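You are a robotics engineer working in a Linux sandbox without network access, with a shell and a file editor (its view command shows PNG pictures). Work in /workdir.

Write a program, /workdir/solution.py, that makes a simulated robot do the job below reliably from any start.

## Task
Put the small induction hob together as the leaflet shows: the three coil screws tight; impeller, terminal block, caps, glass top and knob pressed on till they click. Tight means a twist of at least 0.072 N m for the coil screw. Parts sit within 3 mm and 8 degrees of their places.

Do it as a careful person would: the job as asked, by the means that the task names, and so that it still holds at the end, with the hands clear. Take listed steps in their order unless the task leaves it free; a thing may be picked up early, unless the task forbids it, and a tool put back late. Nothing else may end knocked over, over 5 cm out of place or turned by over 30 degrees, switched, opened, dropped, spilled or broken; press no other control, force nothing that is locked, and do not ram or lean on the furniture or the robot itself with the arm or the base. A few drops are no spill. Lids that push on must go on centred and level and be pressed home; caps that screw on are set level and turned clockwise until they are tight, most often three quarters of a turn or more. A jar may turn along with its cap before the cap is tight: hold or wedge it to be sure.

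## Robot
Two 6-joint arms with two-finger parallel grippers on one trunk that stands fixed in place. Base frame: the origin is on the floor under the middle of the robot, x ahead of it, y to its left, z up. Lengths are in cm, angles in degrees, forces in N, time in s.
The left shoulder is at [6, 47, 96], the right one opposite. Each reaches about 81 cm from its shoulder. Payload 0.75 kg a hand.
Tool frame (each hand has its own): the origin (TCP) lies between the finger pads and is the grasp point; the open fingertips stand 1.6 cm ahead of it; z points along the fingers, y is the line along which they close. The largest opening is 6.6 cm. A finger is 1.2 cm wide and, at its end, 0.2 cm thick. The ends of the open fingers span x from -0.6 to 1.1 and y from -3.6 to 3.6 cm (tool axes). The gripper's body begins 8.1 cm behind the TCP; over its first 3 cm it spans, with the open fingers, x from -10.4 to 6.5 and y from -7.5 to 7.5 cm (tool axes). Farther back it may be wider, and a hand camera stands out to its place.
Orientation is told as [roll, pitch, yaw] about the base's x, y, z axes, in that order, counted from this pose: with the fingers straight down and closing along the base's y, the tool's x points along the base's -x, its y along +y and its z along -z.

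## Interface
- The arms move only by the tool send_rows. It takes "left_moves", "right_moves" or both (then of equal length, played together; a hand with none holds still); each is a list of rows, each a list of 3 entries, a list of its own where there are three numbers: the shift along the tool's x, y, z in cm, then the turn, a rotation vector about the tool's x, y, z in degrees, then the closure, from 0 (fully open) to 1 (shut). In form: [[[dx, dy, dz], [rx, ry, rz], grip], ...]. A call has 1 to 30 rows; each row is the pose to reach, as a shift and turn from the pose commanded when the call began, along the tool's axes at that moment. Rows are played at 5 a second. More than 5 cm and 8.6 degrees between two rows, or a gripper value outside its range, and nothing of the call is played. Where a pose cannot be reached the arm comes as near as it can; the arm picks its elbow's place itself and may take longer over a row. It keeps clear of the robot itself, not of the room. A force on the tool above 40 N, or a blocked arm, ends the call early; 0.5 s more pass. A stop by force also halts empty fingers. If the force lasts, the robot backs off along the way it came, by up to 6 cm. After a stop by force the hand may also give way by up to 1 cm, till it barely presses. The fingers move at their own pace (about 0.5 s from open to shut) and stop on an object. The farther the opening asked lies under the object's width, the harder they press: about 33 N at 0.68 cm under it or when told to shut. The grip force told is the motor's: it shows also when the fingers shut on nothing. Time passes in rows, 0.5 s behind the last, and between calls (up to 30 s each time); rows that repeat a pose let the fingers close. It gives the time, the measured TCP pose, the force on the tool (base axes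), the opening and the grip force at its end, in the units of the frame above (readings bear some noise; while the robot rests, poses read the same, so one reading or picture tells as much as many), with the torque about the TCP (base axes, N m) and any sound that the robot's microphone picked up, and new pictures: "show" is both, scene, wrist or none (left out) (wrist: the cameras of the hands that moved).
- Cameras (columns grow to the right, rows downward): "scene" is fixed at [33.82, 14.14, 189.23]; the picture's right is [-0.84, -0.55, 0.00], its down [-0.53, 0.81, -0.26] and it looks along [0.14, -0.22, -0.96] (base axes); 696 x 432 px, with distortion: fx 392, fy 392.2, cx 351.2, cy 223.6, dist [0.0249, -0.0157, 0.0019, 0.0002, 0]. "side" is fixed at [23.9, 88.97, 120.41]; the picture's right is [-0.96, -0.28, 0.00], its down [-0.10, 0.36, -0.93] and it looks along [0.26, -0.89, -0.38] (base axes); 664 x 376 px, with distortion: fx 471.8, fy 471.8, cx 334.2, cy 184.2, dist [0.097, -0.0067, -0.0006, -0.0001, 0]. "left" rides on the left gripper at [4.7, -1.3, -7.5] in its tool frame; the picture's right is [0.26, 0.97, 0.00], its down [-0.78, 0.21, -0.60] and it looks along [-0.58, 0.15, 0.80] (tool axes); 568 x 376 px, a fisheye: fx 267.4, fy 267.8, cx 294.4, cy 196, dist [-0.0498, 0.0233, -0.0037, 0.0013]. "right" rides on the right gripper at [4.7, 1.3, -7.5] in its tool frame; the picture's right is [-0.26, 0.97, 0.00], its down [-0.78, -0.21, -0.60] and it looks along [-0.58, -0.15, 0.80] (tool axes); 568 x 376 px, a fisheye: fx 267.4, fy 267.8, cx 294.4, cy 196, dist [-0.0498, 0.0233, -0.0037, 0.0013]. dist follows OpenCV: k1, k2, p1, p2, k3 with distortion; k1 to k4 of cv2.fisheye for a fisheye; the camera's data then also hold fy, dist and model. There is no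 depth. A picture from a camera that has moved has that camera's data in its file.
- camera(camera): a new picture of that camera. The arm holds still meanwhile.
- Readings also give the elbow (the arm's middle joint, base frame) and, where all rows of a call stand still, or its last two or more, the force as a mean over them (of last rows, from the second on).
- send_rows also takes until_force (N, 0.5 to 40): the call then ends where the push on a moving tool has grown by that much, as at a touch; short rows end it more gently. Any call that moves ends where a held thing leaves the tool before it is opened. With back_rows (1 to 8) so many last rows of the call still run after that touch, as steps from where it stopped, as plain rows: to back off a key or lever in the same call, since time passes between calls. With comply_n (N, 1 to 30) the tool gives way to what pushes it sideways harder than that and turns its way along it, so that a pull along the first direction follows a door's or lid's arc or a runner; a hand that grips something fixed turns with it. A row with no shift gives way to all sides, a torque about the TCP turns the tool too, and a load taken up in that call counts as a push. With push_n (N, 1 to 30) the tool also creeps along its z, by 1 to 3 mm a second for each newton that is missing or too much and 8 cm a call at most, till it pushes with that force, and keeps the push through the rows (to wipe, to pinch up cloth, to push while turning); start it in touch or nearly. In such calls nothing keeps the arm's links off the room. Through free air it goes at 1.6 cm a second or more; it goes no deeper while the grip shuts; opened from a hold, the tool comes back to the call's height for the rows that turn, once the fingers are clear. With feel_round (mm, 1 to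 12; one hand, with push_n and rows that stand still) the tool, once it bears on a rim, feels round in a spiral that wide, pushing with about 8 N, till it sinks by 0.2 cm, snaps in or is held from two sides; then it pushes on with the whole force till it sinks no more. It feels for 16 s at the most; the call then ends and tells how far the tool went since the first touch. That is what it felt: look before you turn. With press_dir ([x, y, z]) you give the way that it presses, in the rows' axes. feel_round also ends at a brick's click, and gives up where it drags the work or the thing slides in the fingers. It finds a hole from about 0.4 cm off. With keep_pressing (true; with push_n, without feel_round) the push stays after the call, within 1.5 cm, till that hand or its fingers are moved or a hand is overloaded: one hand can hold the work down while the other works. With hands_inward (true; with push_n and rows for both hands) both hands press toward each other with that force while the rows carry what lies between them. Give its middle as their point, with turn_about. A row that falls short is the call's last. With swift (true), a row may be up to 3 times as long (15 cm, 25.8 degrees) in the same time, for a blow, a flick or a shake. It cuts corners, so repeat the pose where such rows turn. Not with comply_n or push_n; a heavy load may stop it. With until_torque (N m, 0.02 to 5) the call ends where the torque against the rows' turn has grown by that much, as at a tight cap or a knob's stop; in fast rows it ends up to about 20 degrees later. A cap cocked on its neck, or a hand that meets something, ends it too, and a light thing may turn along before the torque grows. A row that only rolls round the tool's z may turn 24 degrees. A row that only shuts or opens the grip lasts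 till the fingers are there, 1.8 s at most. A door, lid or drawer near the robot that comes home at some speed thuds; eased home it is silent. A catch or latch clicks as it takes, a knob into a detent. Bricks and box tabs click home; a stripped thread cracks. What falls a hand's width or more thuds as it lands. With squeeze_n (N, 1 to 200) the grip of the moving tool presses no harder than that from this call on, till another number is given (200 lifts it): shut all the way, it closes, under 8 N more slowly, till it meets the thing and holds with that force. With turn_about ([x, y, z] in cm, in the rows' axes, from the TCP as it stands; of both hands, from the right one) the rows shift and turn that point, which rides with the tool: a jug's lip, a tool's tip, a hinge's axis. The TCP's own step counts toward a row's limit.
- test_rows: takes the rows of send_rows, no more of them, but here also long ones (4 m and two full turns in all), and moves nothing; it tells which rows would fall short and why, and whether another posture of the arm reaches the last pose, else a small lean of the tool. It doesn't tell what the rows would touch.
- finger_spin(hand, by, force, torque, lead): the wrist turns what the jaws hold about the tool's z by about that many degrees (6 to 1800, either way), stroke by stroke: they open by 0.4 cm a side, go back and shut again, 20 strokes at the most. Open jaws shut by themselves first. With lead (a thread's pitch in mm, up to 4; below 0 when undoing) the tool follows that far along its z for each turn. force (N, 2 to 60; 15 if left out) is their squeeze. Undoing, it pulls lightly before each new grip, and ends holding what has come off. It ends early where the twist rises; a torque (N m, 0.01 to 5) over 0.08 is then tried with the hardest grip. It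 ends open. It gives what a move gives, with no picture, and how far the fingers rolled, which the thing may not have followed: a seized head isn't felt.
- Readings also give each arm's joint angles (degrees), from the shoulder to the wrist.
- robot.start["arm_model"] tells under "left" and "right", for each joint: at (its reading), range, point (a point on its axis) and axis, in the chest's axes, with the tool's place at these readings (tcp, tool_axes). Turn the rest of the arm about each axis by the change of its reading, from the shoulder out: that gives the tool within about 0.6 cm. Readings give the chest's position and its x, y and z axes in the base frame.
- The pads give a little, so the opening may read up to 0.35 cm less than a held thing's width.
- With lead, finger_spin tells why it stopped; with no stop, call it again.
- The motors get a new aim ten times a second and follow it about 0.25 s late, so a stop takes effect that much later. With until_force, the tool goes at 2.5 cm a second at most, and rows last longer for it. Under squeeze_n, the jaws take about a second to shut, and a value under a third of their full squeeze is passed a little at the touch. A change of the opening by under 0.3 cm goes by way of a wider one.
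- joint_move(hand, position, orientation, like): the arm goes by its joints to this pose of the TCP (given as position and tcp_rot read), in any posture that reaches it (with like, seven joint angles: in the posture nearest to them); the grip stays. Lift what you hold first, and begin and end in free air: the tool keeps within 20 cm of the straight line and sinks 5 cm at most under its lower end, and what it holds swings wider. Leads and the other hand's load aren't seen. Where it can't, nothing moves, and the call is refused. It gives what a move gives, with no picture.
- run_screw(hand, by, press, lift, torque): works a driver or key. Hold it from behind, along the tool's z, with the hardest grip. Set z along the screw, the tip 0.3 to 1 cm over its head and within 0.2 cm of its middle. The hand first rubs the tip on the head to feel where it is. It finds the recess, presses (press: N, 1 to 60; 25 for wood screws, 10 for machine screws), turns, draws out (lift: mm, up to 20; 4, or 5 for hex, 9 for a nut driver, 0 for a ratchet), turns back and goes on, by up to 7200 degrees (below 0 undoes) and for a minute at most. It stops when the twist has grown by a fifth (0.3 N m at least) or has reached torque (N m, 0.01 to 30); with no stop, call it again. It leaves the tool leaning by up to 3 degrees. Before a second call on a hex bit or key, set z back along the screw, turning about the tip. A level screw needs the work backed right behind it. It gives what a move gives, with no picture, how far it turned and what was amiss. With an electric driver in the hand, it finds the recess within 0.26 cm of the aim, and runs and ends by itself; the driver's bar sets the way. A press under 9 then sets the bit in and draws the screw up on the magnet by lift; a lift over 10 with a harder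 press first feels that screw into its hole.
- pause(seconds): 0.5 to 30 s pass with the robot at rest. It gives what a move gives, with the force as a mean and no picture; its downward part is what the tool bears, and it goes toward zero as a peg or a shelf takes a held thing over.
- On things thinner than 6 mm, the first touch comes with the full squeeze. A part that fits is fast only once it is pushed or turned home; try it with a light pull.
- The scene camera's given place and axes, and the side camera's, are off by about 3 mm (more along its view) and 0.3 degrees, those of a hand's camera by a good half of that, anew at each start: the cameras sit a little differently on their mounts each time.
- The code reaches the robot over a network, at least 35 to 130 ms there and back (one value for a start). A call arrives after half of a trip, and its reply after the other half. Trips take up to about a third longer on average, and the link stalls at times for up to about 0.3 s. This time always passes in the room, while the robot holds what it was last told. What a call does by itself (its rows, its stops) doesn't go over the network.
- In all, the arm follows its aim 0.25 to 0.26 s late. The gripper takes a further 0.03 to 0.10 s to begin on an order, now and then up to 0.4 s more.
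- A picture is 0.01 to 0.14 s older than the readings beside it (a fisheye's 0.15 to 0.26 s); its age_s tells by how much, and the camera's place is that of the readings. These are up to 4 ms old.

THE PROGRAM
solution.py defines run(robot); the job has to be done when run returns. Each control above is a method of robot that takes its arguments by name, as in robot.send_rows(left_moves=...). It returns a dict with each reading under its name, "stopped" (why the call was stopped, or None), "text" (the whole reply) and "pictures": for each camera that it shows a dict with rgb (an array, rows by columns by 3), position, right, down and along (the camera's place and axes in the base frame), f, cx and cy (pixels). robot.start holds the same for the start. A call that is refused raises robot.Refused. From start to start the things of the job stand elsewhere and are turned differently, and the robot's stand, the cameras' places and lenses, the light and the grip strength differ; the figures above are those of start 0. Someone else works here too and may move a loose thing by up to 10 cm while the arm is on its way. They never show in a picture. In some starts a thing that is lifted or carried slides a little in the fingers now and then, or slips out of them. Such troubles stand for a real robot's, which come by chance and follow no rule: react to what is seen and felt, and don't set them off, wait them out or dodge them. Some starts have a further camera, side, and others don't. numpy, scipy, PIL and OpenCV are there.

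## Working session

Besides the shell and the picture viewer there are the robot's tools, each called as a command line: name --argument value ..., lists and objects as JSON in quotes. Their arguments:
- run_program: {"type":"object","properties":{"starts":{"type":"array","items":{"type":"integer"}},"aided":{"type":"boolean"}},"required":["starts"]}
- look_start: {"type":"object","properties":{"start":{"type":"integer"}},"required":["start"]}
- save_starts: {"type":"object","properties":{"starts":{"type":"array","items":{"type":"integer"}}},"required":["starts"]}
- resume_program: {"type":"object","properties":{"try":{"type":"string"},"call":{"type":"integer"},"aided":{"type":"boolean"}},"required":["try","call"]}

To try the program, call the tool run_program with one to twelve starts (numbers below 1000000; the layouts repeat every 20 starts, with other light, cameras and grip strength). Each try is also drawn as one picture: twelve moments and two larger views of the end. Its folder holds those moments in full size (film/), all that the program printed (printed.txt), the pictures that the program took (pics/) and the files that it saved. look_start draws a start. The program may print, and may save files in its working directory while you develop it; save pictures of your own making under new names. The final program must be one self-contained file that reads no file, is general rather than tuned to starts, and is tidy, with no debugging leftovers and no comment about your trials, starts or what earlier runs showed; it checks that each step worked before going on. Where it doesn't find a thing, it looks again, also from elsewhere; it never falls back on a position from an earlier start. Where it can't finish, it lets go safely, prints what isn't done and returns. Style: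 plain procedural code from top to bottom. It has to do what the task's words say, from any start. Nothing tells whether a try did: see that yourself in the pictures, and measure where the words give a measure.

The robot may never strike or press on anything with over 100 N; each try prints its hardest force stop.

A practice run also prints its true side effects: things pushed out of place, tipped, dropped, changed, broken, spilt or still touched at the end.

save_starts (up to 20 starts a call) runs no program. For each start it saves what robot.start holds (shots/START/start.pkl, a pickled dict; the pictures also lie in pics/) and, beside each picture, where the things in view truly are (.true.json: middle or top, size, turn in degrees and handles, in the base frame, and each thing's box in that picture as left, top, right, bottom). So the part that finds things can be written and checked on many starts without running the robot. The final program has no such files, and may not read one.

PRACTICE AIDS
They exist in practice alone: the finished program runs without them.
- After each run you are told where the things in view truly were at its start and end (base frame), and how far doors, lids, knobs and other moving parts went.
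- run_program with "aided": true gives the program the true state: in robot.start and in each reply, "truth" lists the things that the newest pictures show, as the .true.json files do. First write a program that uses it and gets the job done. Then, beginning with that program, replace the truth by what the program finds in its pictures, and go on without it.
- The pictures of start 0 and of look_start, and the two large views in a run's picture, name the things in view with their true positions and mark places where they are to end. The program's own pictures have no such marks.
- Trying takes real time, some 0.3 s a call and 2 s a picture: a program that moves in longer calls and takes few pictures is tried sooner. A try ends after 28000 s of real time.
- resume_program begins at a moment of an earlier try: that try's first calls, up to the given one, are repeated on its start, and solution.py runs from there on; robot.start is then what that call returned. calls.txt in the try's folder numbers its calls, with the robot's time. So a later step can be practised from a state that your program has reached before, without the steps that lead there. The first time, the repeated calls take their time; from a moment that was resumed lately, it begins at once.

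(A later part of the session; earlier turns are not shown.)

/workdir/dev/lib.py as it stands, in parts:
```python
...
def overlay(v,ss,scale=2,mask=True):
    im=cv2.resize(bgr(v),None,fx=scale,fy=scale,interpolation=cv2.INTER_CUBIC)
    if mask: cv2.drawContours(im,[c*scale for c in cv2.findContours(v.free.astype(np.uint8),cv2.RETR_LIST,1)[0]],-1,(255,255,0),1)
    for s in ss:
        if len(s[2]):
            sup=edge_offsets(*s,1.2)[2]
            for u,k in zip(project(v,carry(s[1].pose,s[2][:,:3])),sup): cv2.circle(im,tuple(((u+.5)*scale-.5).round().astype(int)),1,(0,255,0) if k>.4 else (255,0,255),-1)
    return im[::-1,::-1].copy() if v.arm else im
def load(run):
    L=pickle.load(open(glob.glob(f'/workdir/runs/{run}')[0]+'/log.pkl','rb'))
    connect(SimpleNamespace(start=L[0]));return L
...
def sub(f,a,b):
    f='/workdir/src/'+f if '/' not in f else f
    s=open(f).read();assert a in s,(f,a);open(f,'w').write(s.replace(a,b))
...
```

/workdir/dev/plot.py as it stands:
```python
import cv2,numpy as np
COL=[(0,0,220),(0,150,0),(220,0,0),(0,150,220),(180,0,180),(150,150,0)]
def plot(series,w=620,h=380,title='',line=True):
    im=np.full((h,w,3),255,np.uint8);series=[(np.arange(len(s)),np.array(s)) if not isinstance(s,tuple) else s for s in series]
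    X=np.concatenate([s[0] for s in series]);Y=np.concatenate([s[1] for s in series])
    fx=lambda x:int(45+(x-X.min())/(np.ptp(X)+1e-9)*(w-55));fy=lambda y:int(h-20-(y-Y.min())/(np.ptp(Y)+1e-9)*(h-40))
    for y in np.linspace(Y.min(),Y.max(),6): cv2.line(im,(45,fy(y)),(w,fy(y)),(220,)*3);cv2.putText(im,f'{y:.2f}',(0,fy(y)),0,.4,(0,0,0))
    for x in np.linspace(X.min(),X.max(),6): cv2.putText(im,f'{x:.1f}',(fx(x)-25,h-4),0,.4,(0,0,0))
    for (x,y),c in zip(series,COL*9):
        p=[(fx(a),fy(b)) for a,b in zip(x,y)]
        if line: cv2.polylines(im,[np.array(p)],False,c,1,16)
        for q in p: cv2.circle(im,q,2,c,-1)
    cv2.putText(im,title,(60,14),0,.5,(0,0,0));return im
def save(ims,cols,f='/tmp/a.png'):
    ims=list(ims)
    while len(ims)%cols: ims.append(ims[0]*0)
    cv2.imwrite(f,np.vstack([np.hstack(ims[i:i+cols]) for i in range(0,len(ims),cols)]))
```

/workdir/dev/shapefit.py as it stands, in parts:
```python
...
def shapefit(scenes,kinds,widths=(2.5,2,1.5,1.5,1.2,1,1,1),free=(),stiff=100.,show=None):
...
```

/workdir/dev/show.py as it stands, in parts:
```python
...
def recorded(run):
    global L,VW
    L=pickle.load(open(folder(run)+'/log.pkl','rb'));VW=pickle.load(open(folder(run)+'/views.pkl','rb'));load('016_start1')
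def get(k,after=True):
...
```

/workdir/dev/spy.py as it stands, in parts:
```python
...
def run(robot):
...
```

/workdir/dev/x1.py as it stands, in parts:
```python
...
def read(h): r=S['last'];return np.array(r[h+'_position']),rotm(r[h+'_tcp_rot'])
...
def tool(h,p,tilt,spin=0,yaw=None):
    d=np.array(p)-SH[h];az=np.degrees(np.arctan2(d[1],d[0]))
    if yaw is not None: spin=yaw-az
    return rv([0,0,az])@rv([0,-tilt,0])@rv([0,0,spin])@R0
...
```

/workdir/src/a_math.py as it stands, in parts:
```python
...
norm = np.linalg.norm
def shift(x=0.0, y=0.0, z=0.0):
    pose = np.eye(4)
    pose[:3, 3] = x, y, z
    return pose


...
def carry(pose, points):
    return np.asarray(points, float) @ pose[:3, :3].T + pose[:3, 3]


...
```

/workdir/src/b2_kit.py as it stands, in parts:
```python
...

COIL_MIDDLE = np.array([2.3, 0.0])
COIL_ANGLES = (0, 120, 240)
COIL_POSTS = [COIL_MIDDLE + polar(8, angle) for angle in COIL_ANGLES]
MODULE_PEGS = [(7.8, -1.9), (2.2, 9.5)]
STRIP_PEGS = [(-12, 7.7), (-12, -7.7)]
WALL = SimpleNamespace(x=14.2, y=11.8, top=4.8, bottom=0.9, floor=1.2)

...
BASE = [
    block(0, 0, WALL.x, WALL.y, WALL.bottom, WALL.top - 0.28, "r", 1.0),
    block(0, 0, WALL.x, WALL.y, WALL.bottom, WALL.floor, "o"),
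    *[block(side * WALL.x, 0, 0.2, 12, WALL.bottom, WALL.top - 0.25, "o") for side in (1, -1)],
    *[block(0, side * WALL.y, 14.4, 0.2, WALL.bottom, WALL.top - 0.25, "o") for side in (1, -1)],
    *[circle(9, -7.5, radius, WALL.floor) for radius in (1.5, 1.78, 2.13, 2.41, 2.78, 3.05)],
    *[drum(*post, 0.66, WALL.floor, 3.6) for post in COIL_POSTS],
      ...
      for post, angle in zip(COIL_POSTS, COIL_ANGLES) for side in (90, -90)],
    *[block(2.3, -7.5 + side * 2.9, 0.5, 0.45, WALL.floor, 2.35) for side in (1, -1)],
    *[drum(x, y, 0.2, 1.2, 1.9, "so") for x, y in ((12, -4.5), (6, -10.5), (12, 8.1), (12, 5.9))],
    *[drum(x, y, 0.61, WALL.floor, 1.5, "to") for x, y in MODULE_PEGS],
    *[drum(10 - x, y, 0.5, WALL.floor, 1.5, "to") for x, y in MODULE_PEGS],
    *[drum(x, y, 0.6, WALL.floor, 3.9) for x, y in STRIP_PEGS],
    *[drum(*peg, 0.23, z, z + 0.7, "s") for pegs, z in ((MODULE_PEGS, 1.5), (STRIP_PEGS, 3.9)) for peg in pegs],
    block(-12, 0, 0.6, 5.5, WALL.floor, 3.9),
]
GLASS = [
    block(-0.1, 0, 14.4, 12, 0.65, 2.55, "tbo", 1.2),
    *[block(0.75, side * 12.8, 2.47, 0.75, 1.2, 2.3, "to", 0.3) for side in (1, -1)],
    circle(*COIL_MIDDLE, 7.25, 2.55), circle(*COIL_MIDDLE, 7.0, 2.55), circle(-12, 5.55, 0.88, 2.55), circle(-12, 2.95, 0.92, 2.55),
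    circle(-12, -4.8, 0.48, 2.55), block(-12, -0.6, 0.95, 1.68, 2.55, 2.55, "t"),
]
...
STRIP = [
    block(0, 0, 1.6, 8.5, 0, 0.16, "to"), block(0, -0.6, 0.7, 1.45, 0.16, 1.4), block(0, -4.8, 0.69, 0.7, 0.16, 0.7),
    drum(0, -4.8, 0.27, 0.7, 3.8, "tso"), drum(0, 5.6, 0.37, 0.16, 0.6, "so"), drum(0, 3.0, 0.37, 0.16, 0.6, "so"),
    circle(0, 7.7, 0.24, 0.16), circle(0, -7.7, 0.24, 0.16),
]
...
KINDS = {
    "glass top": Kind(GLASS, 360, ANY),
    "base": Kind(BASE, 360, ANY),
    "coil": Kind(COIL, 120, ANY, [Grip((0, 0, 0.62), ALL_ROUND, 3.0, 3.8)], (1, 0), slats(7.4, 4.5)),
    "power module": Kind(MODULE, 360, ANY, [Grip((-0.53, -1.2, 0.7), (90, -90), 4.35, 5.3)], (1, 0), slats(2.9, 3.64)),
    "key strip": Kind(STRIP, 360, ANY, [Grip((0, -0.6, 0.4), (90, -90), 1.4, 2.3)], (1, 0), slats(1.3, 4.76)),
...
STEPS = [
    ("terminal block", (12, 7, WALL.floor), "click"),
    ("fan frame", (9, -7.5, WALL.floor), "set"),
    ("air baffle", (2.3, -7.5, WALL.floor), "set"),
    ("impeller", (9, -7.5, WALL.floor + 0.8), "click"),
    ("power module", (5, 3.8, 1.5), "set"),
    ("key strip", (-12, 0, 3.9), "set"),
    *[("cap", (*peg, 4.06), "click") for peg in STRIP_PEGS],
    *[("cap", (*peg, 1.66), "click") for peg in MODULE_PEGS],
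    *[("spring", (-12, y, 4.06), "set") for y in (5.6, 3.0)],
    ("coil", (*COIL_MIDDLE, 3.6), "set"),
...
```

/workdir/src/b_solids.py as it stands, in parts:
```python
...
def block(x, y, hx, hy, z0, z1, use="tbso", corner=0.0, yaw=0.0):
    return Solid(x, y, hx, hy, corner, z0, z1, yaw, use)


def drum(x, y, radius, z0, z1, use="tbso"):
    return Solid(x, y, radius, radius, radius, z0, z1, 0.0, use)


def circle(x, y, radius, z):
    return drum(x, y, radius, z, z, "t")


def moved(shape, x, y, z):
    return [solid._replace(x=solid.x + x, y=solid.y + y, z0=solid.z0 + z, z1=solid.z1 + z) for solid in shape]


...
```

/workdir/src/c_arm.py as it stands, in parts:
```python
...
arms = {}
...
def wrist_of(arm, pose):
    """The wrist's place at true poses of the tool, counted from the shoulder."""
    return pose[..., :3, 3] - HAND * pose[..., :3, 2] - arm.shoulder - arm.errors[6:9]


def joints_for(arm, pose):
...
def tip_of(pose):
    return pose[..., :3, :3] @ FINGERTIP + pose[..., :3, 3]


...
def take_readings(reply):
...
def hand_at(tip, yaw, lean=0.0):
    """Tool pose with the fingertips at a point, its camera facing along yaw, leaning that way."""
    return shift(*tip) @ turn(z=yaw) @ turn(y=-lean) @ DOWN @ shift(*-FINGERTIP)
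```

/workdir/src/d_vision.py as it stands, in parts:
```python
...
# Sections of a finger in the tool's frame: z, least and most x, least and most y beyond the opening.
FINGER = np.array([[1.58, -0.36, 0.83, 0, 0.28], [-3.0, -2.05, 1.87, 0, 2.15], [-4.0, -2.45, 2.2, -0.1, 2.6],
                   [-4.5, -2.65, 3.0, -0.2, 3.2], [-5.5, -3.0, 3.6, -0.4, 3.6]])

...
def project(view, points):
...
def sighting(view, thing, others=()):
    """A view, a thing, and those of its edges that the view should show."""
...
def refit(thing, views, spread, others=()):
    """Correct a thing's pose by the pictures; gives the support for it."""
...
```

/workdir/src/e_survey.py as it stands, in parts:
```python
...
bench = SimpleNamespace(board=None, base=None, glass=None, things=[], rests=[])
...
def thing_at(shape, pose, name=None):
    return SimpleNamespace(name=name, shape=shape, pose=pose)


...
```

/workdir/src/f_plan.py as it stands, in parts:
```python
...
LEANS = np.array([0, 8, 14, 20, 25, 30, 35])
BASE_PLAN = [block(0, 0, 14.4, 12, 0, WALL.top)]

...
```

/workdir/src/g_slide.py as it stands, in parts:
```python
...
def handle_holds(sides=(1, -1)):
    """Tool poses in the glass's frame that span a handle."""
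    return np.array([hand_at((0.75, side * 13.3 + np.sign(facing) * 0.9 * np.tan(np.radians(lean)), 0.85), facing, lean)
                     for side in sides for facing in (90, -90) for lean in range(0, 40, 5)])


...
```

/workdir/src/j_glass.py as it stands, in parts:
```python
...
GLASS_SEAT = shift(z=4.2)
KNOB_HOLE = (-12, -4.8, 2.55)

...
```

```bash
cd /workdir && cat > /tmp/j.py <<'EOF'
exec(open('/workdir/dev/lib.py').read())
rows=[];rep=[]
for run in('042_start1','042_start10','040_start7','040_start14'):
  L=load(run)
  for h in arms:
    a=arms[h];pq=None
    for i,d in enumerate(L):
        if d['cmd'].get(h) is None: pq=None;continue
        take_readings(d);C=d['cmd'][h];c=joints_for(a,C);R=C.copy();R[:3,3]=R[:3,3].round(1);cr=joints_for(a,R)
        r=norm(wrist_of(a,a.pose))
        if pq is not None and r>54 and 0.15<(a.q-pq)[1]<1 and run[:3]=='042': rows.append(np.r_[(c-a.q)[1],(c-cr)[1]])
        if pq is not None and abs(c-pc).max()<1e-6 and (h in d['pictures']) : rep.append(np.r_[r,a.q-pq,tip_of(a.pose)-pt])
        pq=a.q;pc=c;pt=tip_of(a.pose)
rows=np.array(rows);print(len(rows),np.corrcoef(rows.T)[0,1],rows.std(0))
rep=np.array(rep);print(len(rep));print(rep[rep[:,0]>50].std(0),rep[rep[:,0]<50].std(0));print(rep[rep[:,0]>50][:12])
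EOF
python /tmp/j.py | sed 's/  */ /g'
```

```text
140 0.09950418807502497 [0.15 0.09]
76
[2.3 0.02 0.06 0.1 0.05 0.09 0.04 0.02 0.02 0.05] [4.36 0.02 0.04 0.04 0.05 0.04 0.06 0.01 0.01 0.03]
[[52.46 -0. 0.03 -0.08 0.19 -0.03 0. 0.05 0.05 0.01]
 [54.66 -0.04 0.11 -0.15 0.01 0.04 -0.04 0.02 -0.05 -0.03]
 [56.38 0. 0.06 -0.11 0. 0.05 -0. 0.02 -0.01 0. ]
 [55.52 -0.01 0.02 -0.03 0. 0.01 -0.01 0. -0.01 -0. ]
 [50.11 -0.01 -0.03 0.01 -0. 0.02 0. -0.01 -0. 0.02]
 [54.17 -0. 0. 0.05 -0. -0.06 0. -0.01 0. -0.03]
 [55.47 -0.01 -0.01 0.05 -0. -0.04 -0.01 -0.01 0. -0.02]
 [52.47 -0.03 0.03 -0.01 0.1 0.03 -0.07 -0.01 0.01 -0.03]
 [52.17 -0.01 0. 0.04 -0.01 -0.04 0.01 -0.01 -0. -0.02]
 [52.11 0. 0. 0. 0. 0. 0. 0. 0. 0. ]
 [52.48 0.01 -0.04 -0. 0.01 0.05 -0. -0. 0.01 0.04]
 [50.64 0.01 0.01 0.03 -0. -0.04 0.01 0. 0.01 -0.02]]
```

```bash
cd /workdir && grep -n -E "cap|confirm|in hand" runs/040_start13/notes.txt | tail -22 | cut -c1-150; cat > /tmp/m.py <<'EOF'
exec(open('/workdir/dev/show.py').read())
recorded('040:13')
ims=[]
for k in map(int,sys.argv[1:]):
    v=get(k);ims.append(overlay(v,[sighting(v,bench.base,bench.things)],2,True))
save(ims,1)
EOF
python /tmp/m.py 42
```

```text
20:217 c103 v30 in hand 0.89 [ 0.04 -0.01 -0.02 -0.08 -0.46 0.08]
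21:217 c103 v30 confirm base 0.84 [-0.14 -0.08 0.04 0.02 0.03 -0.11]
22:220 c105 v31 in hand 0.89 [ 0. -0. -0.02 0.05 -0.19 0.01]
23:220 c105 v31 confirm base 0.82 [-0.01 0. 0.05 0.03 0.04 0. ]
31:239 c122 v33 confirm base 0.85 [-0.04 -0. 0.04 0.02 0.02 -0.05]
33:239 c122 v33 ---- cap left 0
34:244 c124 v34 refit cap 0.9 [ 0. -0.01 0. -0. 0. 0. ]
37:259 c134 v35 in hand 0.61 [-0.06 0. -0.01 0. -0.1 -0. ]
38:259 c134 v35 confirm base 0.61 [-0.21 0.04 0. 0. -0.01 0.37]
39:261 c136 v36 in hand 0.76 [ 0. 0. 0. 0. -0.09 -0. ]
40:261 c136 v36 confirm base 0.77 [-0.27 -0.06 0.01 0.03 0.01 -0.38]
48:278 c153 v38 confirm base 0.74 [-0.01 -0.03 0.01 0.01 0.01 -0.06]
49:278 c153 v38 refit cap 0.26 [-0. 0. -0.14 0.46 -0.15 0. ]
50:287 c157 v40 confirm base 0.66 [ 0.65 -0. 0.12 -0. 0.16 -0.18]
52:297 c164 v40 ---- cap left 14
53:306 c167 v41 refit cap 0.93 [ 0.01 -0.02 0. -0. -0. 0. ]
56:320 c175 v42 in hand 0.66 [-0.14 0.01 -0.04 -0.01 0.45 0. ]
57:320 c175 v42 confirm base 0.81 [-0.01 -0.12 -0.02 0.01 0.07 0.34]
58:323 c177 v43 in hand 0.69 [-0.01 0.01 -0.01 -0. 0.2 0. ]
59:323 c177 v43 confirm base 0.77 [-0.01 0. -0.01 0.07 0.14 -0.02]
69:344 c196 v45 confirm base 0.8 [ 0.04 -0.02 -0.03 0. 0.09 0.05]
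70:344 c196 v45 refit cap 0.9 [-0.05 -0.01 0.02 0.25 -0.65 -0. ]
```

```bash
cd /workdir && python /tmp/m.py 36
```

```text
(no output)
```

View /tmp/a.png

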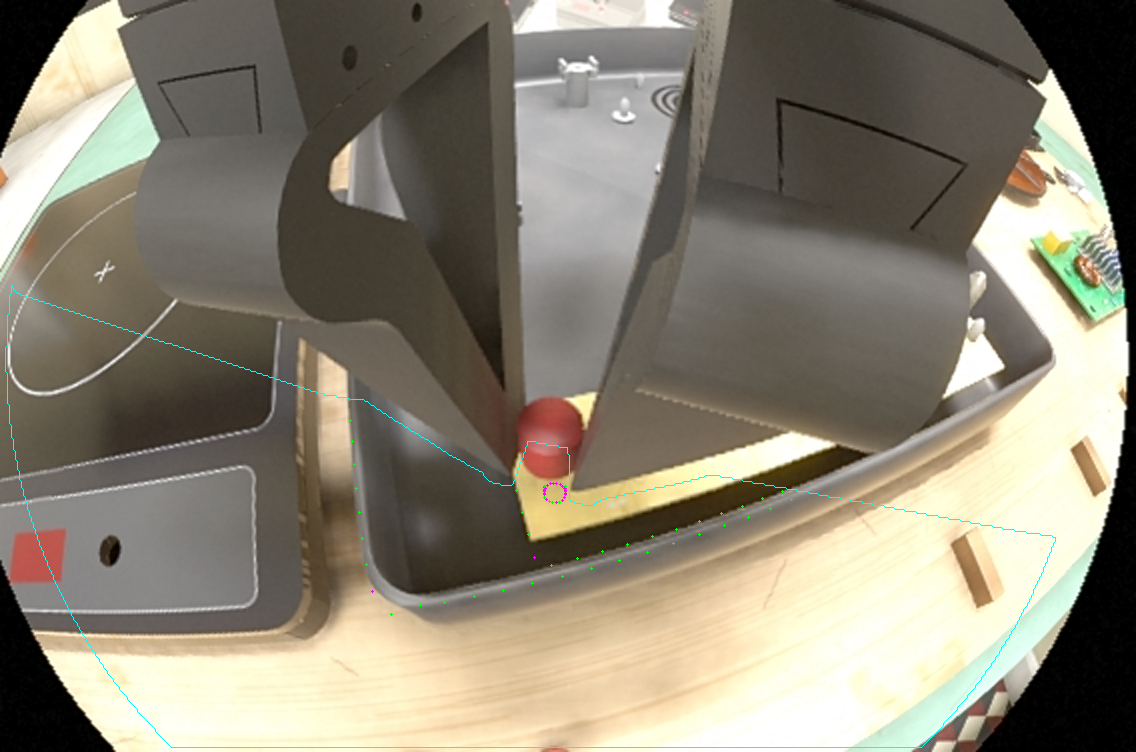

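```bash
cd /workdir && python dev/show.py 040:13 2 280 2 33 35 38 42
```

```text
(no output)
```

View /tmp/a.png

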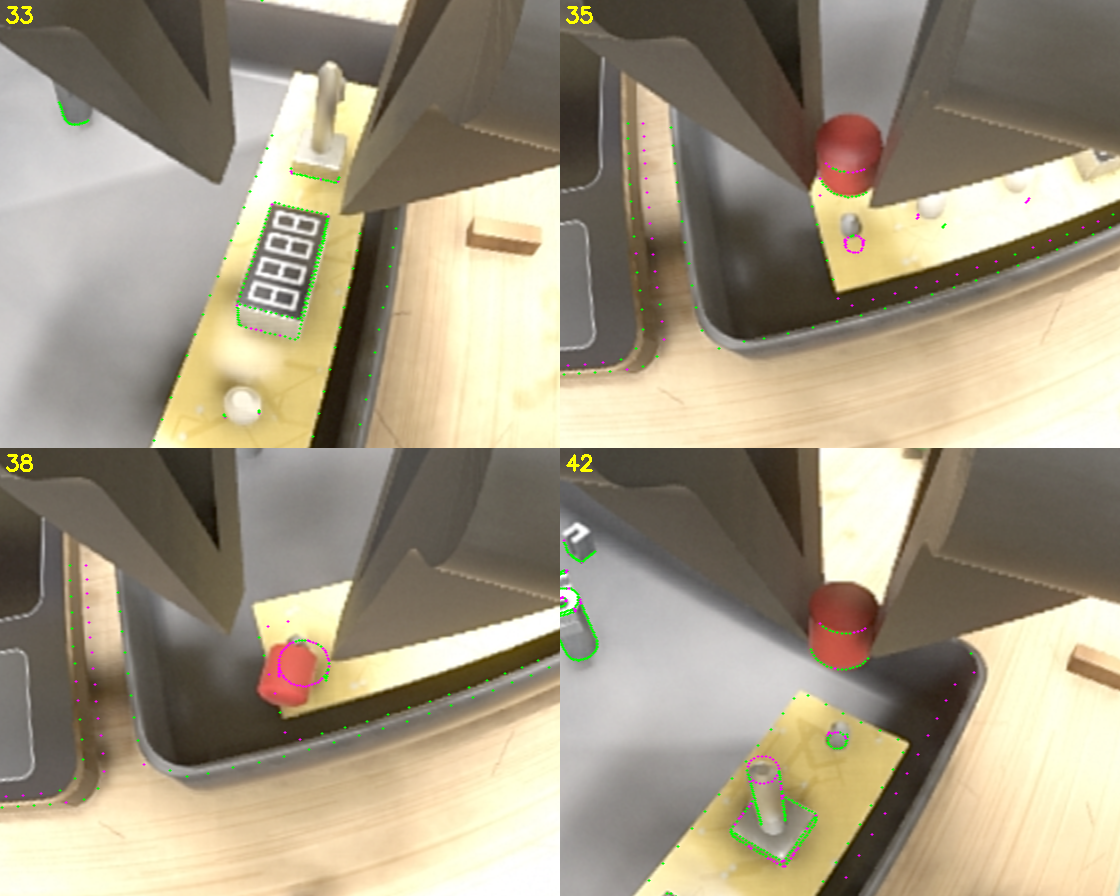

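```bash
cd /workdir && cat dev/shapefit.py; cat dev/t_shape3.py | head -30; ls runs | tr '\n' ' '; grep -h -o "key and display strip middle [^;]*" runs/040_start7/*.txt runs/027*/*.txt | head; ls runs/040_start7
```

```text
# joint fit of camera poses and solids' sizes. scenes: list of (view, things); kinds: name -> shape list (changed in place)
def tagged(view,thing,others):
    eye=carry(inv(thing.pose),view.pose[:3,3]);R=[]
    for i,so in enumerate(thing.shape):
        for k,l in enumerate('tbs'):
            if l=='t' and 'r' in so.use: l='r'
            if l in so.use:
                e=edges_of([so._replace(use=l)],eye);R.append(np.c_[e,np.full(len(e),3*i+k)])
    E=np.vstack(R);W=carry(thing.pose,E[:,:3])
    E=E[(sample(view.free,project(view,W[None]))[0]>.9)&(norm(W-view.pose[:3,3],axis=1)<42)];E=E[~hidden_by(thing.shape,E[:,:3],eye,-.03)]
    for o in others:
        if o is not thing: T=inv(o.pose)@thing.pose;E=E[~hidden_by(o.shape,carry(T,E[:,:3]),carry(T,eye),-.03)]
    return E
def shapefit(scenes,kinds,widths=(2.5,2,1.5,1.5,1.2,1,1,1),free=(),stiff=100.,show=None):
    off={};n=6*len(scenes)
    for k,s in kinds.items(): off[k]=n;n+=6*len(s)
    for w in widths:
        H=np.zeros((n,n));b=np.zeros(n);cnt={k:np.zeros((3*len(s),2)) for k,s in kinds.items()}
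        for vi,(v,T) in enumerate(scenes):
            for t in T:
                E=tagged(v,t,[o for o in T if len(o.shape)>6])
                if not len(E): continue
                J,r,sup,wt=edge_offsets(v,t,E[:,:6],w);idx=E[:,6].astype(int);np.add.at(cnt[t.name],idx,np.c_[sup*wt,wt])
                Jw=J[:,:3]@t.pose[:3,:3].T;A=np.zeros((len(E),6+6*len(t.shape)))
                A[:,:6]=-np.c_[Jw,np.radians(np.cross(carry(t.pose,E[:,:3])-v.pose[:3,3],Jw))]
                for i,so in enumerate(t.shape):
                    k=idx//3==i;sp=turn(z=so.yaw)[:2,:2];loc=(E[k,:2]-(so.x,so.y))@sp/(so.hx,so.hy);Jl=J[k,:2]@sp*loc
                    if so.hx==so.hy: Jl=np.c_[Jl.sum(1),0*Jl[:,0]]
                    A[k,6+6*i:12+6*i]=np.c_[J[k,:2],Jl,J[k,2]*(idx[k]%3==1),J[k,2]*(idx[k]%3==0)]
                ww=wt*sup/(sup+.3)/(.5+w)**2;c=np.r_[6*vi+np.arange(6),off[t.name]+np.arange(6*len(t.shape))]
                H[np.ix_(c,c)]+=A.T@(A*ww[:,None]);b[c]+=A.T@(ww*r)
        pr=np.r_[np.full(6*len(scenes),1.),np.full(n-6*len(scenes),stiff)]
        for k,s in kinds.items():
            for i,so in enumerate(s):
                if so.x==so.y==0 and k not in free: pr[off[k]+6*i:off[k]+6*i+2]=1e9
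                if so.z0==0: pr[off[k]+6*i+4]=1e9
                if so.z1==0: pr[off[k]+6*i+5]=1e9
        d=np.linalg.solve(H+np.diag(pr),b)
        for vi,(v,T) in enumerate(scenes): p=v.pose[:3,3].copy();v.pose=shift(*p)@nudge(d[6*vi:6*vi+6])@shift(*-p)@v.pose
        for k,s in kinds.items():
            for i,so in enumerate(s):
                e=d[off[k]+6*i:off[k]+6*i+6].round(4);hx=max(.03,so.hx+e[2]);hy=hx if so.hx==so.hy else max(.03,so.hy+e[3]);z1=so.z1+e[5]
                s[i]=so._replace(x=so.x+e[0],y=so.y+e[1],hx=hx,hy=hy,corner=hx if so.corner==so.hx else so.corner,z0=z1 if so.z0==so.z1 else so.z0+e[4],z1=z1)
    for k,s in kinds.items():
        if show and k not in show: continue
        print(k)
        for i,so in enumerate(s):
            if so.use!='o': print(f'  {i} {so.x:.2f} {so.y:.2f} h {so.hx:.2f}'+(f' {so.hy:.2f}' if so.hx!=so.hy else '')+' z'+(f' {so.z0:.2f}' if 'b' in so.use else '')+f' {so.z1:.2f}',' '.join(f'{l}{100*c[0]/c[1]:.0f}' for l,c in zip('tbs',cnt[k][3*i:3*i+3]) if c[1]))
exec(open('/workdir/dev/show.py').read());exec(open('/workdir/dev/shapefit.py').read())
kinds={'base':list(BASE)};S=[]
for run,ks in (('020',None),):
    recorded(run)
    for k in range(len(VW)):
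        v=get(k);b=bench.base;b.shape=kinds['base'];s=refit(b,[v],(.3,.3,.1,.2,.2,1.2));n=len(sighting(v,b)[2]);print(k,round(s,2),n,end='; ')
        if s>.55 and n>300: S.append((v,[b]))
shapefit(S,kinds,(1.5,1.2,1,1,1))
002_start5 003_start17 004_start17 005_start17 005_start3 006_start17 007_start17 008_start17 009_start17 010_start17 011_start17 012_start17 013_start17 014_start17 016_start0 016_start1 016_start10 016_start18 016_start2 016_start33 017_start17 018_start18 019_start18 020_start18 021_start18 022_start18 023_start18 024_start18 025_start18 026_start18 027_start18 028_start18 029_start18 030_start18 031_start1 031_start11 031_start12 031_start17 031_start2 031_start3 031_start4 031_start5 031_start6 031_start7 031_start8 031_start9 032_start18 033_start18 034_start18 035_start18 036_start18 037_start18 038_start18 039_start1 039_start10 039_start3 039_start6 040_start1 040_start10 040_start13 040_start14 040_start7 041_start13 042_start1 042_start10 calls.txt
film
film.png
log.pkl
notes.txt
pics
printed.txt
solution.py
state_parked.pkl
state_survey.pkl
views.pkl
```

```bash
cd /workdir && cat > /tmp/tri.py <<'EOF'
exec(open('/workdir/dev/show.py').read())
recorded('040:13');v=get(36);print(v.arm.name,v.gap)
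px=lambda p:np.array([567.5,375.5])-np.array(p)/2
P=lambda x,y,z,s:project(v,carry(v.tool.pose,(x,s*(v.gap/2+.1+y),z)))
for n,R,Lf in(('tip',(575,490),(512,485)),('A',(640,390),(385,320)),('B',(895,452),(170,300)),('sq',(778,100),(256,67)),('sq2',(965,163),(160,83)),('D',(1045,100),(120,27)),('E',(700,178),(307,135)),('F',(968,255),(158,140))):
    r=least_squares(lambda p:np.r_[P(*p,-1)-px(R),P(*p,1)-px(Lf)],(2,1,-3));print(n,r.x,abs(r.fun).max().round(1))
for u,s in(((620,350),-1),((690,65),-1),((697,0),-1),((520,390),1),((515,30),1)):
    print(u,[least_squares(lambda p:P(p[0],y,p[1],s)-px(u),(2,-3)).x for y in(0,.2)])
EOF
python /tmp/tri.py
```

```text
left 1.13
tip [ 0.66 -0.04  2.22] 2.4
A [ 1.86  0.61 -3.68] 3.9
B [ 2.63  2.62 -4.53] 2.0
sq [ 1.92  1.01 -6.51] 0.2
sq2 [ 1.93  2.21 -6.52] 0.5
D [ 1.89  2.56 -7.12] 0.5
E [ 1.95  0.68 -5.92] 0.3
F [ 1.96  2.55 -5.95] 0.2
(620, 350) [array([-7.51,  7.83]), array([-2.42,  1.36])]
(690, 65) [array([-235840.08,   86131.5 ]), array([-194223.75,   70931.69])]
(697, 0) [array([-237650.61,   53991.17]), array([-180045.46,   40902.43])]
(520, 390) [array([-0.27,  0.33]), array([-0.82,  1.21])]
(515, 30) [array([-0.85, -5.76]), array([-1.45, -5.56])]
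```

```bash
cd /workdir && python - <<'EOF'
exec(open('/workdir/dev/lib.py').read())
sub('d_vision.py','''FINGER = np.array([[1.58, -0.36, 0.83, 0, 0.28], [-3.0, -2.05, 1.87, 0, 2.15], [-4.0, -2.45, 2.2, -0.1, 2.6],
                   [-4.5, -2.65, 3.0, -0.2, 3.2], [-5.5, -3.0, 3.6, -0.4, 3.6]])''','''FINGER = np.array([[1.58, -0.36, 0.83, 0, 0.28], [-3.0, -2.05, 1.87, 0.4, 2.15], [-3.6, -2.3, 2.0, 0.5, 2.6],
                   [-4.5, -2.65, 2.7, 0.55, 2.7], [-5.3, -2.9, 2.7, 0.55, 2.7], [-6.0, -3.0, 2.0, 0.55, 2.7]])''')
EOF
cat > /tmp/m.py <<'EOF'
exec(open('/workdir/dev/show.py').read())
recorded('040:13')
ims=[]
for k in map(int,sys.argv[1:]):
    v=get(k);ims.append(overlay(v,[],1,True))
save(ims,2)
EOF
python /tmp/m.py 36 33 20 30
```

```text
(no output)
```

View /tmp/a.png

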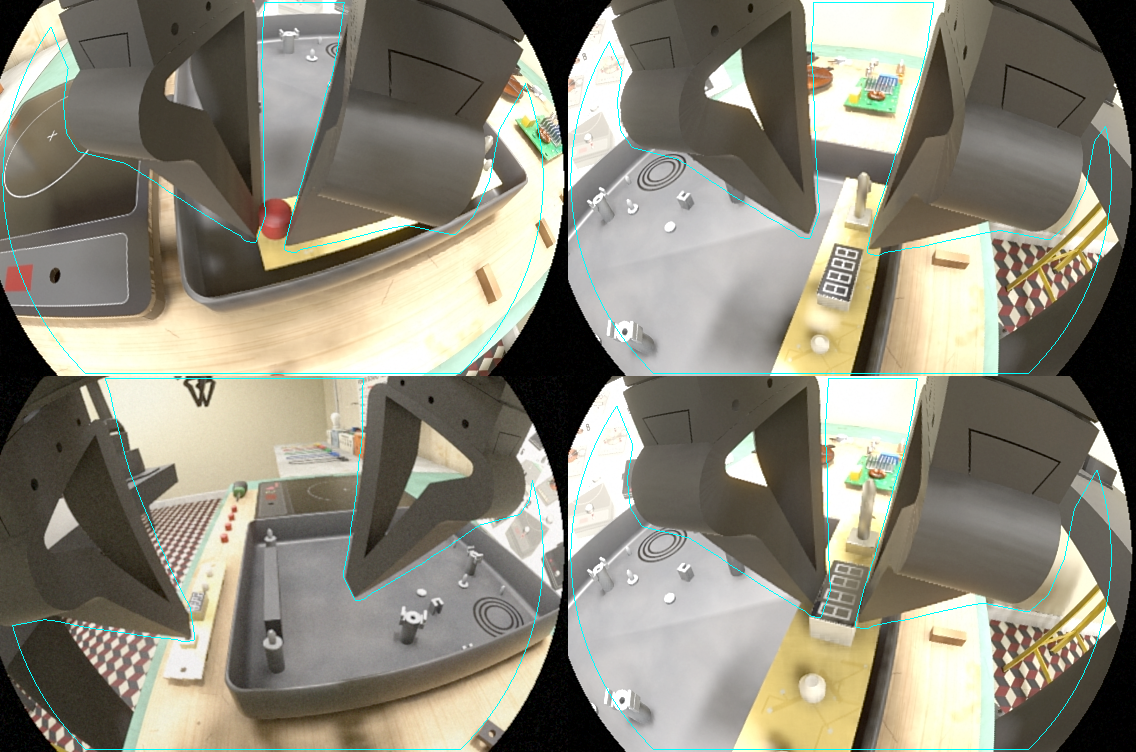

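```bash
cd /workdir && cat > dev/t_shape4.py <<'EOF'
exec(open('/workdir/dev/show.py').read());exec(open('/workdir/dev/shapefit.py').read())
kinds={'base':list(BASE),'strip':moved(STRIP,-11.9,0,4.0)};S=[]
for run in ('040:7','040:13','040:14','039:3'):
    recorded(run)
    for k in range(1,len(VW)):
        if VW[k]['hand'] is None: continue
        if k<25:
            if k not in(6,7,8,9,10,18,19,20,21,22): continue
            VW[k].update({x:VW[25][x] for x in('errors','things','board','solids')})
        v=get(k);b=bench.base;n=len(b.shape);b.shape=kinds['base'];T=[b]
        if abs(v.gap-1.13)<.1 or abs(v.gap-1.4)<.1: 
            v.free[cv2.circle(np.zeros(v.free.shape,np.uint8),tuple(project(v,tip_of(v.tool.pose)).astype(int)),25,1,-1)>0]=0
            if v.gap>1.3: continue
        whole=thing_at(b.shape+(kinds['strip'] if n>len(BASE) else []),b.pose)
        s=refit(whole,[v],(.3,.3,.1,.2,.2,1.2));m=len(sighting(v,whole)[2]);b.pose=whole.pose
        if n>len(BASE): T.append(thing_at(kinds['strip'],b.pose,'strip'))
        print(k,round(s,2),m,end='; ')
        if s>.55 and m>200: S.append((v,T))
    del L
print(len(S));shapefit(S,kinds,(2,2,1.5,1.5,1.2,1,1,1))
EOF
time python dev/t_shape4.py
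```

```text
6 0.82 1707; 7 0.73 1542; 8 0.73 1048; 9 0.81 630; 10 0.8 747; 18 0.8 1523; 19 0.67 1424; 20 0.78 1451; 21 0.81 762; 22 0.79 514; 25 0.0 0; 26 0.72 603; 27 0.68 826; 28 0.77 290; 32 0.74 1175; 33 0.83 720; 34 0.69 511; 35 0.67 486; 36 0.69 562; 37 0.71 712; 38 0.78 794; 39 0.81 1399; 40 0.79 1222; 41 0.78 957; 42 0.8 1355; 43 0.77 33; 44 0.0 0; 6 0.85 1681; 7 0.81 1724; 8 0.8 1350; 9 0.8 664; 10 0.85 737; 18 0.83 1561; 19 0.78 1432; 20 0.82 1489; 21 0.82 673; 22 0.78 317; 25 0.0 0; 26 0.0 0; 27 0.74 625; 28 0.73 681; 29 0.82 308; 33 0.73 1196; 34 0.86 700; 35 0.7 513; 36 0.67 490; 37 0.67 501; 38 0.74 710; 39 0.82 508; 40 0.76 838; 41 0.77 807; 42 0.83 1378; 43 0.79 1131; 44 0.77 932; 45 0.8 1386; 46 0.8 37; 47 0.0 0; 6 0.81 1735; 7 0.69 1702; 8 0.75 1188; 9 0.83 647; 10 0.8 826; 18 0.82 1467; 19 0.7 1393; 20 0.78 1551; 21 0.85 623; 22 0.8 365; 25 0.0 0; 26 0.69 606; 27 0.76 661; 28 0.75 278; 32 0.71 1222; 33 0.84 712; 34 0.69 522; 35 0.67 480; 36 0.73 569; 37 0.73 707; 38 0.76 809; 39 0.82 1389; 40 0.8 1188; 41 0.79 979; 42 0.81 1386; 43 0.74 35; 44 0.0 0; 6 0.72 1705; 7 0.66 1695; 8 0.67 1154; 9 0.74 712; 10 0.75 796; 18 0.83 1576; 19 0.76 1470; 20 0.81 1513; 21 0.85 777; 22 0.81 484; 25 0.0 0; 26 0.0 0; 27 0.64 392; 28 0.71 729; 29 0.68 239; 33 0.66 1159; 34 0.75 719; 35 0.66 514; 36 0.69 457; 37 0.67 513; 38 0.67 685; 39 0.69 800; 40 0.77 1400; 41 0.74 1268; 42 0.73 949; 43 0.75 1356; 44 0.65 1037; 99
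base
  0 0.00 0.00 h 14.35 11.90 z 4.42 t91
  6 9.07 -7.47 h 1.46 z 1.20 t95
  7 8.90 -7.42 h 1.60 z 1.22 t90
  8 9.03 -7.44 h 2.08 z 1.16 
  9 9.11 -7.47 h 2.43 z 1.15 
  10 9.30 -7.55 h 2.92 z 1.16 
  11 9.20 -7.53 h 3.03 z 1.17 
  12 10.38 0.02 h 0.66 z 1.16 3.58 t86 s57
  13 -1.58 6.95 h 0.65 z 1.19 3.60 t76 b69 s57
  14 -1.58 -6.90 h 0.65 z 1.17 3.61 t78 b76 s67
  15 10.37 -0.00 h 0.71 z 3.59 t88
  16 -1.72 6.94 h 0.21 z 3.57 
  17 -1.70 -6.91 h 0.20 z 3.57 
  18 10.36 0.90 h 0.59 0.06 z 4.02 t63
  19 10.25 -1.01 h 0.66 0.03 z 4.01 t66
  20 -2.56 6.54 h 0.49 0.03 z 4.04 t75
  21 -0.88 7.37 h 0.51 0.11 z 4.03 t75
  22 -0.72 -7.39 h 0.50 0.03 z 4.00 t77
  23 -2.46 -6.41 h 0.73 0.03 z 3.97 t64
  24 2.42 -4.59 h 0.51 0.43 z 1.21 2.34 t74 b69 s66
  25 2.41 -10.40 h 0.50 0.42 z 1.21 2.35 t71 b71 s52
  26 12.02 -4.35 h 0.05 z 1.90 s36
  27 6.09 -10.48 h 0.03 z 1.90 s63
  28 11.92 8.12 h 0.16 z 1.90 s45
  29 12.12 5.94 h 0.19 z 1.90 s41
  30 7.92 -1.87 h 0.60 z 1.42 t80
  31 2.30 9.48 h 0.59 z 1.45 t72
  32 2.31 -1.87 h 0.49 z 1.44 t97
  33 7.88 9.48 h 0.49 z 1.47 t94
  34 -11.86 7.71 h 0.59 z 1.16 3.93 t81 s68
  35 -11.89 -7.65 h 0.59 z 1.20 3.96 t75 b74 s68
  36 7.80 -1.73 h 0.09 z 2.20 s42
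  37 2.14 9.57 h 0.22 z 2.20 s55
  38 -11.86 7.72 h 0.24 z 4.60 s70
  39 -11.88 -7.66 h 0.24 z 4.60 s75
  40 -11.88 0.05 h 0.58 5.46 z 1.08 3.94 t79 s79
strip
  0 -11.85 0.02 h 1.62 8.53 z 4.11 t93
  1 -11.85 -0.60 h 0.73 1.47 z 4.09 5.32 t92 b87 s79
  2 -11.83 -4.78 h 0.68 0.68 z 4.70 4.70 t77 b86
  3 -11.82 -4.81 h 0.30 z 7.93 t17 s64
  4 -11.82 5.49 h 0.38 z 4.60 s84
  5 -11.85 2.90 h 0.38 z 4.60 s86
  6 -11.82 7.74 h 0.31 z 4.23 t53
  7 -11.84 -7.70 h 0.31 z 4.13 t50
real	0m28.368s
user	0m49.133s
sys	0m1.251s
```

```bash
cd /workdir && python - <<'EOF'
exec(open('/workdir/dev/lib.py').read())
f='b2_kit.py'
sub(f,'COIL_MIDDLE = np.array([2.3, 0.0])','COIL_MIDDLE = np.array([2.4, 0.0])\nFAN_MIDDLE = (9.1, -7.5)\nSTRIP_X, SHAFT_Y, STUD_YS = -11.88, -4.8, (5.5, 2.9)')
sub(f,'[(7.8, -1.9), (2.2, 9.5)]','[(7.9, -1.9), (2.3, 9.5)]')
sub(f,'[(-12, 7.7), (-12, -7.7)]','[(STRIP_X, 7.7), (STRIP_X, -7.7)]')
sub(f,'x=14.2, y=11.8, top=4.8','x=14.35, y=11.88, top=4.8')
sub(f,'WALL.top - 0.28, "r"','WALL.top - 0.38, "r"')
sub(f,'WALL.bottom, WALL.top - 0.25, "o"','WALL.bottom, WALL.top - 0.35, "o"')
sub(f,'WALL.y, 14.4, 0.2','WALL.y, 14.5, 0.2')
sub(f,'circle(9, -7.5, radius','circle(*FAN_MIDDLE, radius')
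sub(f,'block(2.3, -7.5 + side * 2.9, 0.5, 0.45','block(2.4, -7.5 + side * 2.9, 0.5, 0.43')
sub(f,'((12, -4.5), (6, -10.5), (12, 8.1), (12, 5.9))','((12.1, -4.5), (6.1, -10.5), (12, 8.1), (12, 5.9))')
sub(f,'0.61, WALL.floor, 1.5, "to"','0.6, WALL.floor, 1.45, "to"')
sub(f,'drum(10 - x, y, 0.5, WALL.floor, 1.5','drum(10.2 - x, y, 0.5, WALL.floor, 1.45')
sub(f,'WALL.floor, 3.9) for x, y in STRIP','WALL.floor, 3.95) for x, y in STRIP')
sub(f,'(STRIP_PEGS, 3.9)','(STRIP_PEGS, 3.95)')
sub(f,'block(-12, 0, 0.6, 5.5, WALL.floor, 3.9)','block(STRIP_X, 0, 0.6, 5.5, WALL.floor, 3.95)')
sub(f,'''    block(-0.1, 0, 14.4, 12, 0.65, 2.55, "tbo", 1.2),
    *[block(0.75, side * 12.8, 2.47, 0.75, 1.2, 2.3, "to", 0.3) for side in (1, -1)],
    circle(*COIL_MIDDLE, 7.25, 2.55), circle(*COIL_MIDDLE, 7.0, 2.55), circle(-12, 5.55, 0.88, 2.55), circle(-12, 2.95, 0.92, 2.55),
    circle(-12, -4.8, 0.48, 2.55), block(-12, -0.6, 0.95, 1.68, 2.55, 2.55, "t"),''','''    block(0, 0, 14.4, 12, 0.65, 2.55, "tbo", 1.2),
    *[block(HANDLE_X, side * 12.8, 2.47, 0.75, 1.2, 2.3, "to", 0.3) for side in (1, -1)],
    circle(*COIL_MIDDLE, 7.25, 2.55), circle(*COIL_MIDDLE, 7.0, 2.55), *[circle(STRIP_X, y, 0.9, 2.55) for y in STUD_YS],
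    circle(STRIP_X, SHAFT_Y, 0.48, 2.55), block(STRIP_X, -0.6, 0.95, 1.68, 2.55, 2.55, "t"),''')
sub(f,'WALL = Simple','HANDLE_X = 0.85\nWALL = Simple')
sub(f,'''    block(0, 0, 1.6, 8.5, 0, 0.16, "to"), block(0, -0.6, 0.7, 1.45, 0.16, 1.4), block(0, -4.8, 0.69, 0.7, 0.16, 0.7),
    drum(0, -4.8, 0.27, 0.7, 3.8, "tso"), drum(0, 5.6, 0.37, 0.16, 0.6, "so"), drum(0, 3.0, 0.37, 0.16, 0.6, "so"),''','''    block(0, 0, 1.6, 8.5, 0, 0.16, "to"), block(0, -0.6, 0.72, 1.46, 0.16, 1.38), block(0, SHAFT_Y, 0.69, 0.7, 0.16, 0.73),
    drum(0, SHAFT_Y, 0.29, 0.73, 3.8, "so"), *[drum(0, y, 0.38, 0.16, 0.6, "so") for y in STUD_YS],''')
sub(f,'("fan frame", (9, -7.5, WALL','("fan frame", (*FAN_MIDDLE, WALL')
sub(f,'("air baffle", (2.3,','("air baffle", (2.4,')
sub(f,'("impeller", (9, -7.5, WALL','("impeller", (*FAN_MIDDLE, WALL')
sub(f,'(5, 3.8, 1.5)','(5.1, 3.8, 1.47)');sub(f,'(-12, 0, 3.9), "set"','(STRIP_X, 0, 3.95), "set"')
sub(f,'(*peg, 4.06)','(*peg, 4.11)');sub(f,'(*peg, 1.66)','(*peg, 1.63)');sub(f,'(-12, y, 4.06), "set") for y in (5.6, 3.0)','(STRIP_X, y, 4.11), "set") for y in STUD_YS')
sub('g_slide.py','hand_at((0.75,','hand_at((HANDLE_X,');sub('j_glass.py','hand_at((0.75,','hand_at((HANDLE_X,');sub('j_glass.py','(-12, -4.8, 2.55)','(STRIP_X, SHAFT_Y, 2.55)')
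sub('f_plan.py','block(0, 0, 14.4, 12, 0, WALL.top)','block(0, 0, 14.5, 12, 0, WALL.top)')
EOF
cat > dev/t_shape4.py <<'EOF'
exec(open('/workdir/dev/show.py').read());exec(open('/workdir/dev/shapefit.py').read())
# assembled hob, run 027
kinds={'base':list(BASE)};S=[];cnt=[len(BASE)]
for i,(n,p,h) in enumerate(STEPS[:13]): kinds[f'{i}{n}']=moved(KINDS[n].shape,*p);cnt.append(cnt[-1]+len(KINDS[n].shape))
for run in ('026','027'):
    recorded(run)
    for k in range(len(VW)):
        if VW[k]['hand'] is None or not isinstance(VW[k].get('solids'),list): continue
        v=get(k);b=bench.base;m=np.argmin(abs(np.array(cnt)-len(b.shape)))
        if L[VW[k]['i']][v.arm.name+'_gripper_force']>3: continue
        whole=thing_at(sum(list(kinds.values())[:m+1],[]),b.pose@shift(-.1))
        s=refit(whole,[v],(.3,.3,.1,.2,.2,1.2));e=len(sighting(v,whole)[2])
        if s>.55 and e>200: S.append((v,[thing_at(kinds[n],whole.pose,n) for n in list(kinds)[:m+1]]))
print(len(S));shapefit(S,kinds,(1.5,1.5,1.2,1,1,1),stiff=300.)
EOF
python dev/t_shape4.py | awk '/^[a-z0-9]/{n=0;b=($1=="base")} {n++} (n<=3 || (b && $1>=12 && $1<=14))'
```

```text
0
base
  0 0.00 0.00 h 14.35 11.88 z 4.42 
  6 9.10 -7.50 h 1.50 z 1.20 
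  12 10.40 0.00 h 0.66 z 1.20 3.60 
  13 -1.60 6.93 h 0.66 z 1.20 3.60 
  14 -1.60 -6.93 h 0.66 z 1.20 3.60 
0terminal block
  0 12.00 7.00 h 0.80 1.80 z 1.20 2.40 
  1 12.00 7.00 h 0.70 0.48 z 2.40 2.85 
1fan frame
  0 9.10 -7.50 h 3.50 z 1.20 1.50 
  1 9.10 -7.50 h 1.10 z 1.50 1.90 
2air baffle
  0 2.40 -7.50 h 0.17 3.00 z 3.50 
3impeller
  0 9.10 -7.50 h 1.20 z 3.30 
4power module
  0 5.10 3.80 h 3.60 6.50 z 1.63 
  1 4.57 2.60 h 2.15 1.70 z 1.63 3.34 
5key strip
  0 -11.88 0.00 h 1.60 8.50 z 4.11 
  1 -11.88 -0.60 h 0.72 1.46 z 4.11 5.33 
6cap
  0 -11.88 7.70 h 0.59 z 4.11 5.19 
7cap
  0 -11.88 -7.70 h 0.59 z 4.11 5.19 
8cap
  0 7.90 -1.90 h 0.59 z 1.63 2.71 
9cap
  0 2.30 9.50 h 0.59 z 1.63 2.71 
10spring
  0 -11.88 5.50 h 0.55 z 4.11 5.76 
11spring
  0 -11.88 2.90 h 0.55 z 4.11 5.76 
12coil
  0 2.40 0.00 h 6.70 z 3.60 4.10 
  1 2.40 0.00 h 2.30 z 4.10 
```

```bash
cd /workdir && for r in 026_start18 027_start18 040_start7; do cat runs/$r/notes.txt runs/$r/printed.txt 2>/dev/null | grep -E -- "----|down 0.15|down -0.1|seated|press .* 1$" | cut -c1-80 | sed 's/^[0-9]* c[0-9]* v[0-9]* //; s/^[0-9]* v[0-9]* //' | tr '\n' ' ' | sed 's/----/\n/g' | cut -c1-260; done
```

```text
 cap left 14 down 0.15 [-0.02 -0.02  0.29] [ 1.1 -2.1  2.5] down -0.1 [-0.01 -0.02  0.06] [-0.9  1.   4. ] press 5 [44.43  0.42 77.39] [-3.   3.9 10.8] 1 seated [ 0.05 -0.06 -0.07] 
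 spring right 0 down 0.15 [ 0.06 -0.04  0.16] [-0.3 -1.3  1.1] down -0.1 [ 0.11 -0.    0.13] [1.6 0.8 8.7] seated [ 0.12 -0.    0.11] 
 spring right 8 down 0.15 [0.02 0.04 0.13] [-0.1 -0.1  4.4] down -0.1 [0.05 0.06 0.13] [1. 0. 7.] seated [0.05 0.06 0.12] 
 coil right 35 down 0.15 [0.01 0.09 0.3 ] [-1.3  0.1  1.5] down -0.1 [0.07 0.03 0.16] [-4.2 -5.   4.3] seated [ 0.05  0.02 -0.02] 

 key strip left 14 down 0.15 [0.03 0.05 0.15] [ 2.4 -0.4 4.3] down -0.1 [0.04 0.05 0.14] [-1.1 2.1 6.7] seated [0.07 0.01 0.13] 
 cap left 0 down 0.15 [0.02 0.02 0.23] [0.2 0.7 2.1] down -0.1 [0.03 0.01 0.1 ] [-0.5 0. 5. ] press 5 [46.82 18.31 79.56] [ 0.8 -0.1 10.6] 1 seated [ 0.08 -0.03 0.01] 
 cap left 14 down 0.15 [-0.01 0.01 0.15] [-3. 1.8 2.9] down -0.1 [ 0.06 -0.05 0.12] [ 1. -0.9 8.3] press 5 [47.12 2.67 79.59] [-0.7 -0.6 12.1] 1 seated [-0.01 -0.02 -0.01] 
```

```bash
cd /workdir && for r in 024 025 026; do cat runs/$r*/printed.txt | grep -E -- "----|down 0.4|down 0.15|down -0.1|seated" | sed 's/^[0-9]* c[0-9]* v[0-9]* //; s/^[0-9]* v[0-9]* //; s/\[ */[/g; s/  */ /g; s/ *\]/]/g' | sed -E 's/\[[^ ]+ [^ ]+ ([^ ]+)\]/\1/g' | tr '\n' ' ' | sed 's/----/\n/g' | cut -c1-160; done; ls start0 pics shots/0/pics dev/data | head -40
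```

```text
dev/data:
cal026.pkl
found1.pkl
found18.pkl
found2.pkl
poses.pkl
true0.pkl
true1.pkl
true10.pkl
true18.pkl
true2.pkl
true33.pkl

pics:

shots/0/pics:
000_left.json
000_left.png
000_left.true.json
000_right.json
000_right.png
000_right.true.json
000_scene.json
000_scene.png
000_scene.true.json
000_side.json
000_side.png
000_side.true.json

start0:
pics
```

```bash
cd /workdir && for r in 024 025 026; do cat runs/$r*/notes.txt | grep -E -- "----|down 0.4|down 0.15|down -0.1|seated" | sed 's/^[0-9]* c[0-9]* v[0-9]* //; s/^[0-9]* v[0-9]* //; s/\[ */[/g; s/  */ /g; s/ *\]/]/g' | sed -E 's/\[[^ ]+ [^ ]+ ([^ ]+)\]/\1/g' | tr '\n' ' ' | sed 's/----/\n/g' | cut -c1-160; done; python -c "
import json;d=json.load(open('shots/0/pics/000_scene.true.json'));print(type(d), len(d)); print([ (t.get('name'),[k for k in t]) for t in (d if isinstance(d,list) else d.get('things',[]))][:2])"
```

```text
<class 'dict'> 2
[('cooling fan frame', ['name', 'centre', 'size', 'yaw', 'tilt', 'foot_top_z', 'box']), ('green power module', ['name', 'centre', 'size', 'yaw', 'tilt', 'foot_top_z', 'box'])]cat: 'runs/026*/notes.txt': No such file or directory
```

```bash
cd /workdir && for r in 021 022 023 024 025 026; do ls runs/$r*/ | tr '\n' ' '; echo; done; head -c 1500 runs/026*/printed.txt
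```

```text
calls.txt film film.png log.pkl notes.txt pics printed.txt solution.py state_at0.pkl state_at1.pkl state_at2.pkl state_at3.pkl state_end.pkl views.pkl 
calls.txt film film.png log.pkl notes.txt pics printed.txt solution.py state_at4.pkl state_at5.pkl views.pkl 
calls.txt film film.png log.pkl notes.txt pics printed.txt solution.py state_at5.pkl state_at6.pkl state_at7.pkl state_at8.pkl state_at9.pkl views.pkl 
calls.txt film film.png log.pkl notes.txt pics printed.txt solution.py views.pkl 
calls.txt film film.png log.pkl notes.txt pics printed.txt solution.py views.pkl 
calls.txt film film.png log.pkl pics printed.txt solution.py views.pkl 
```

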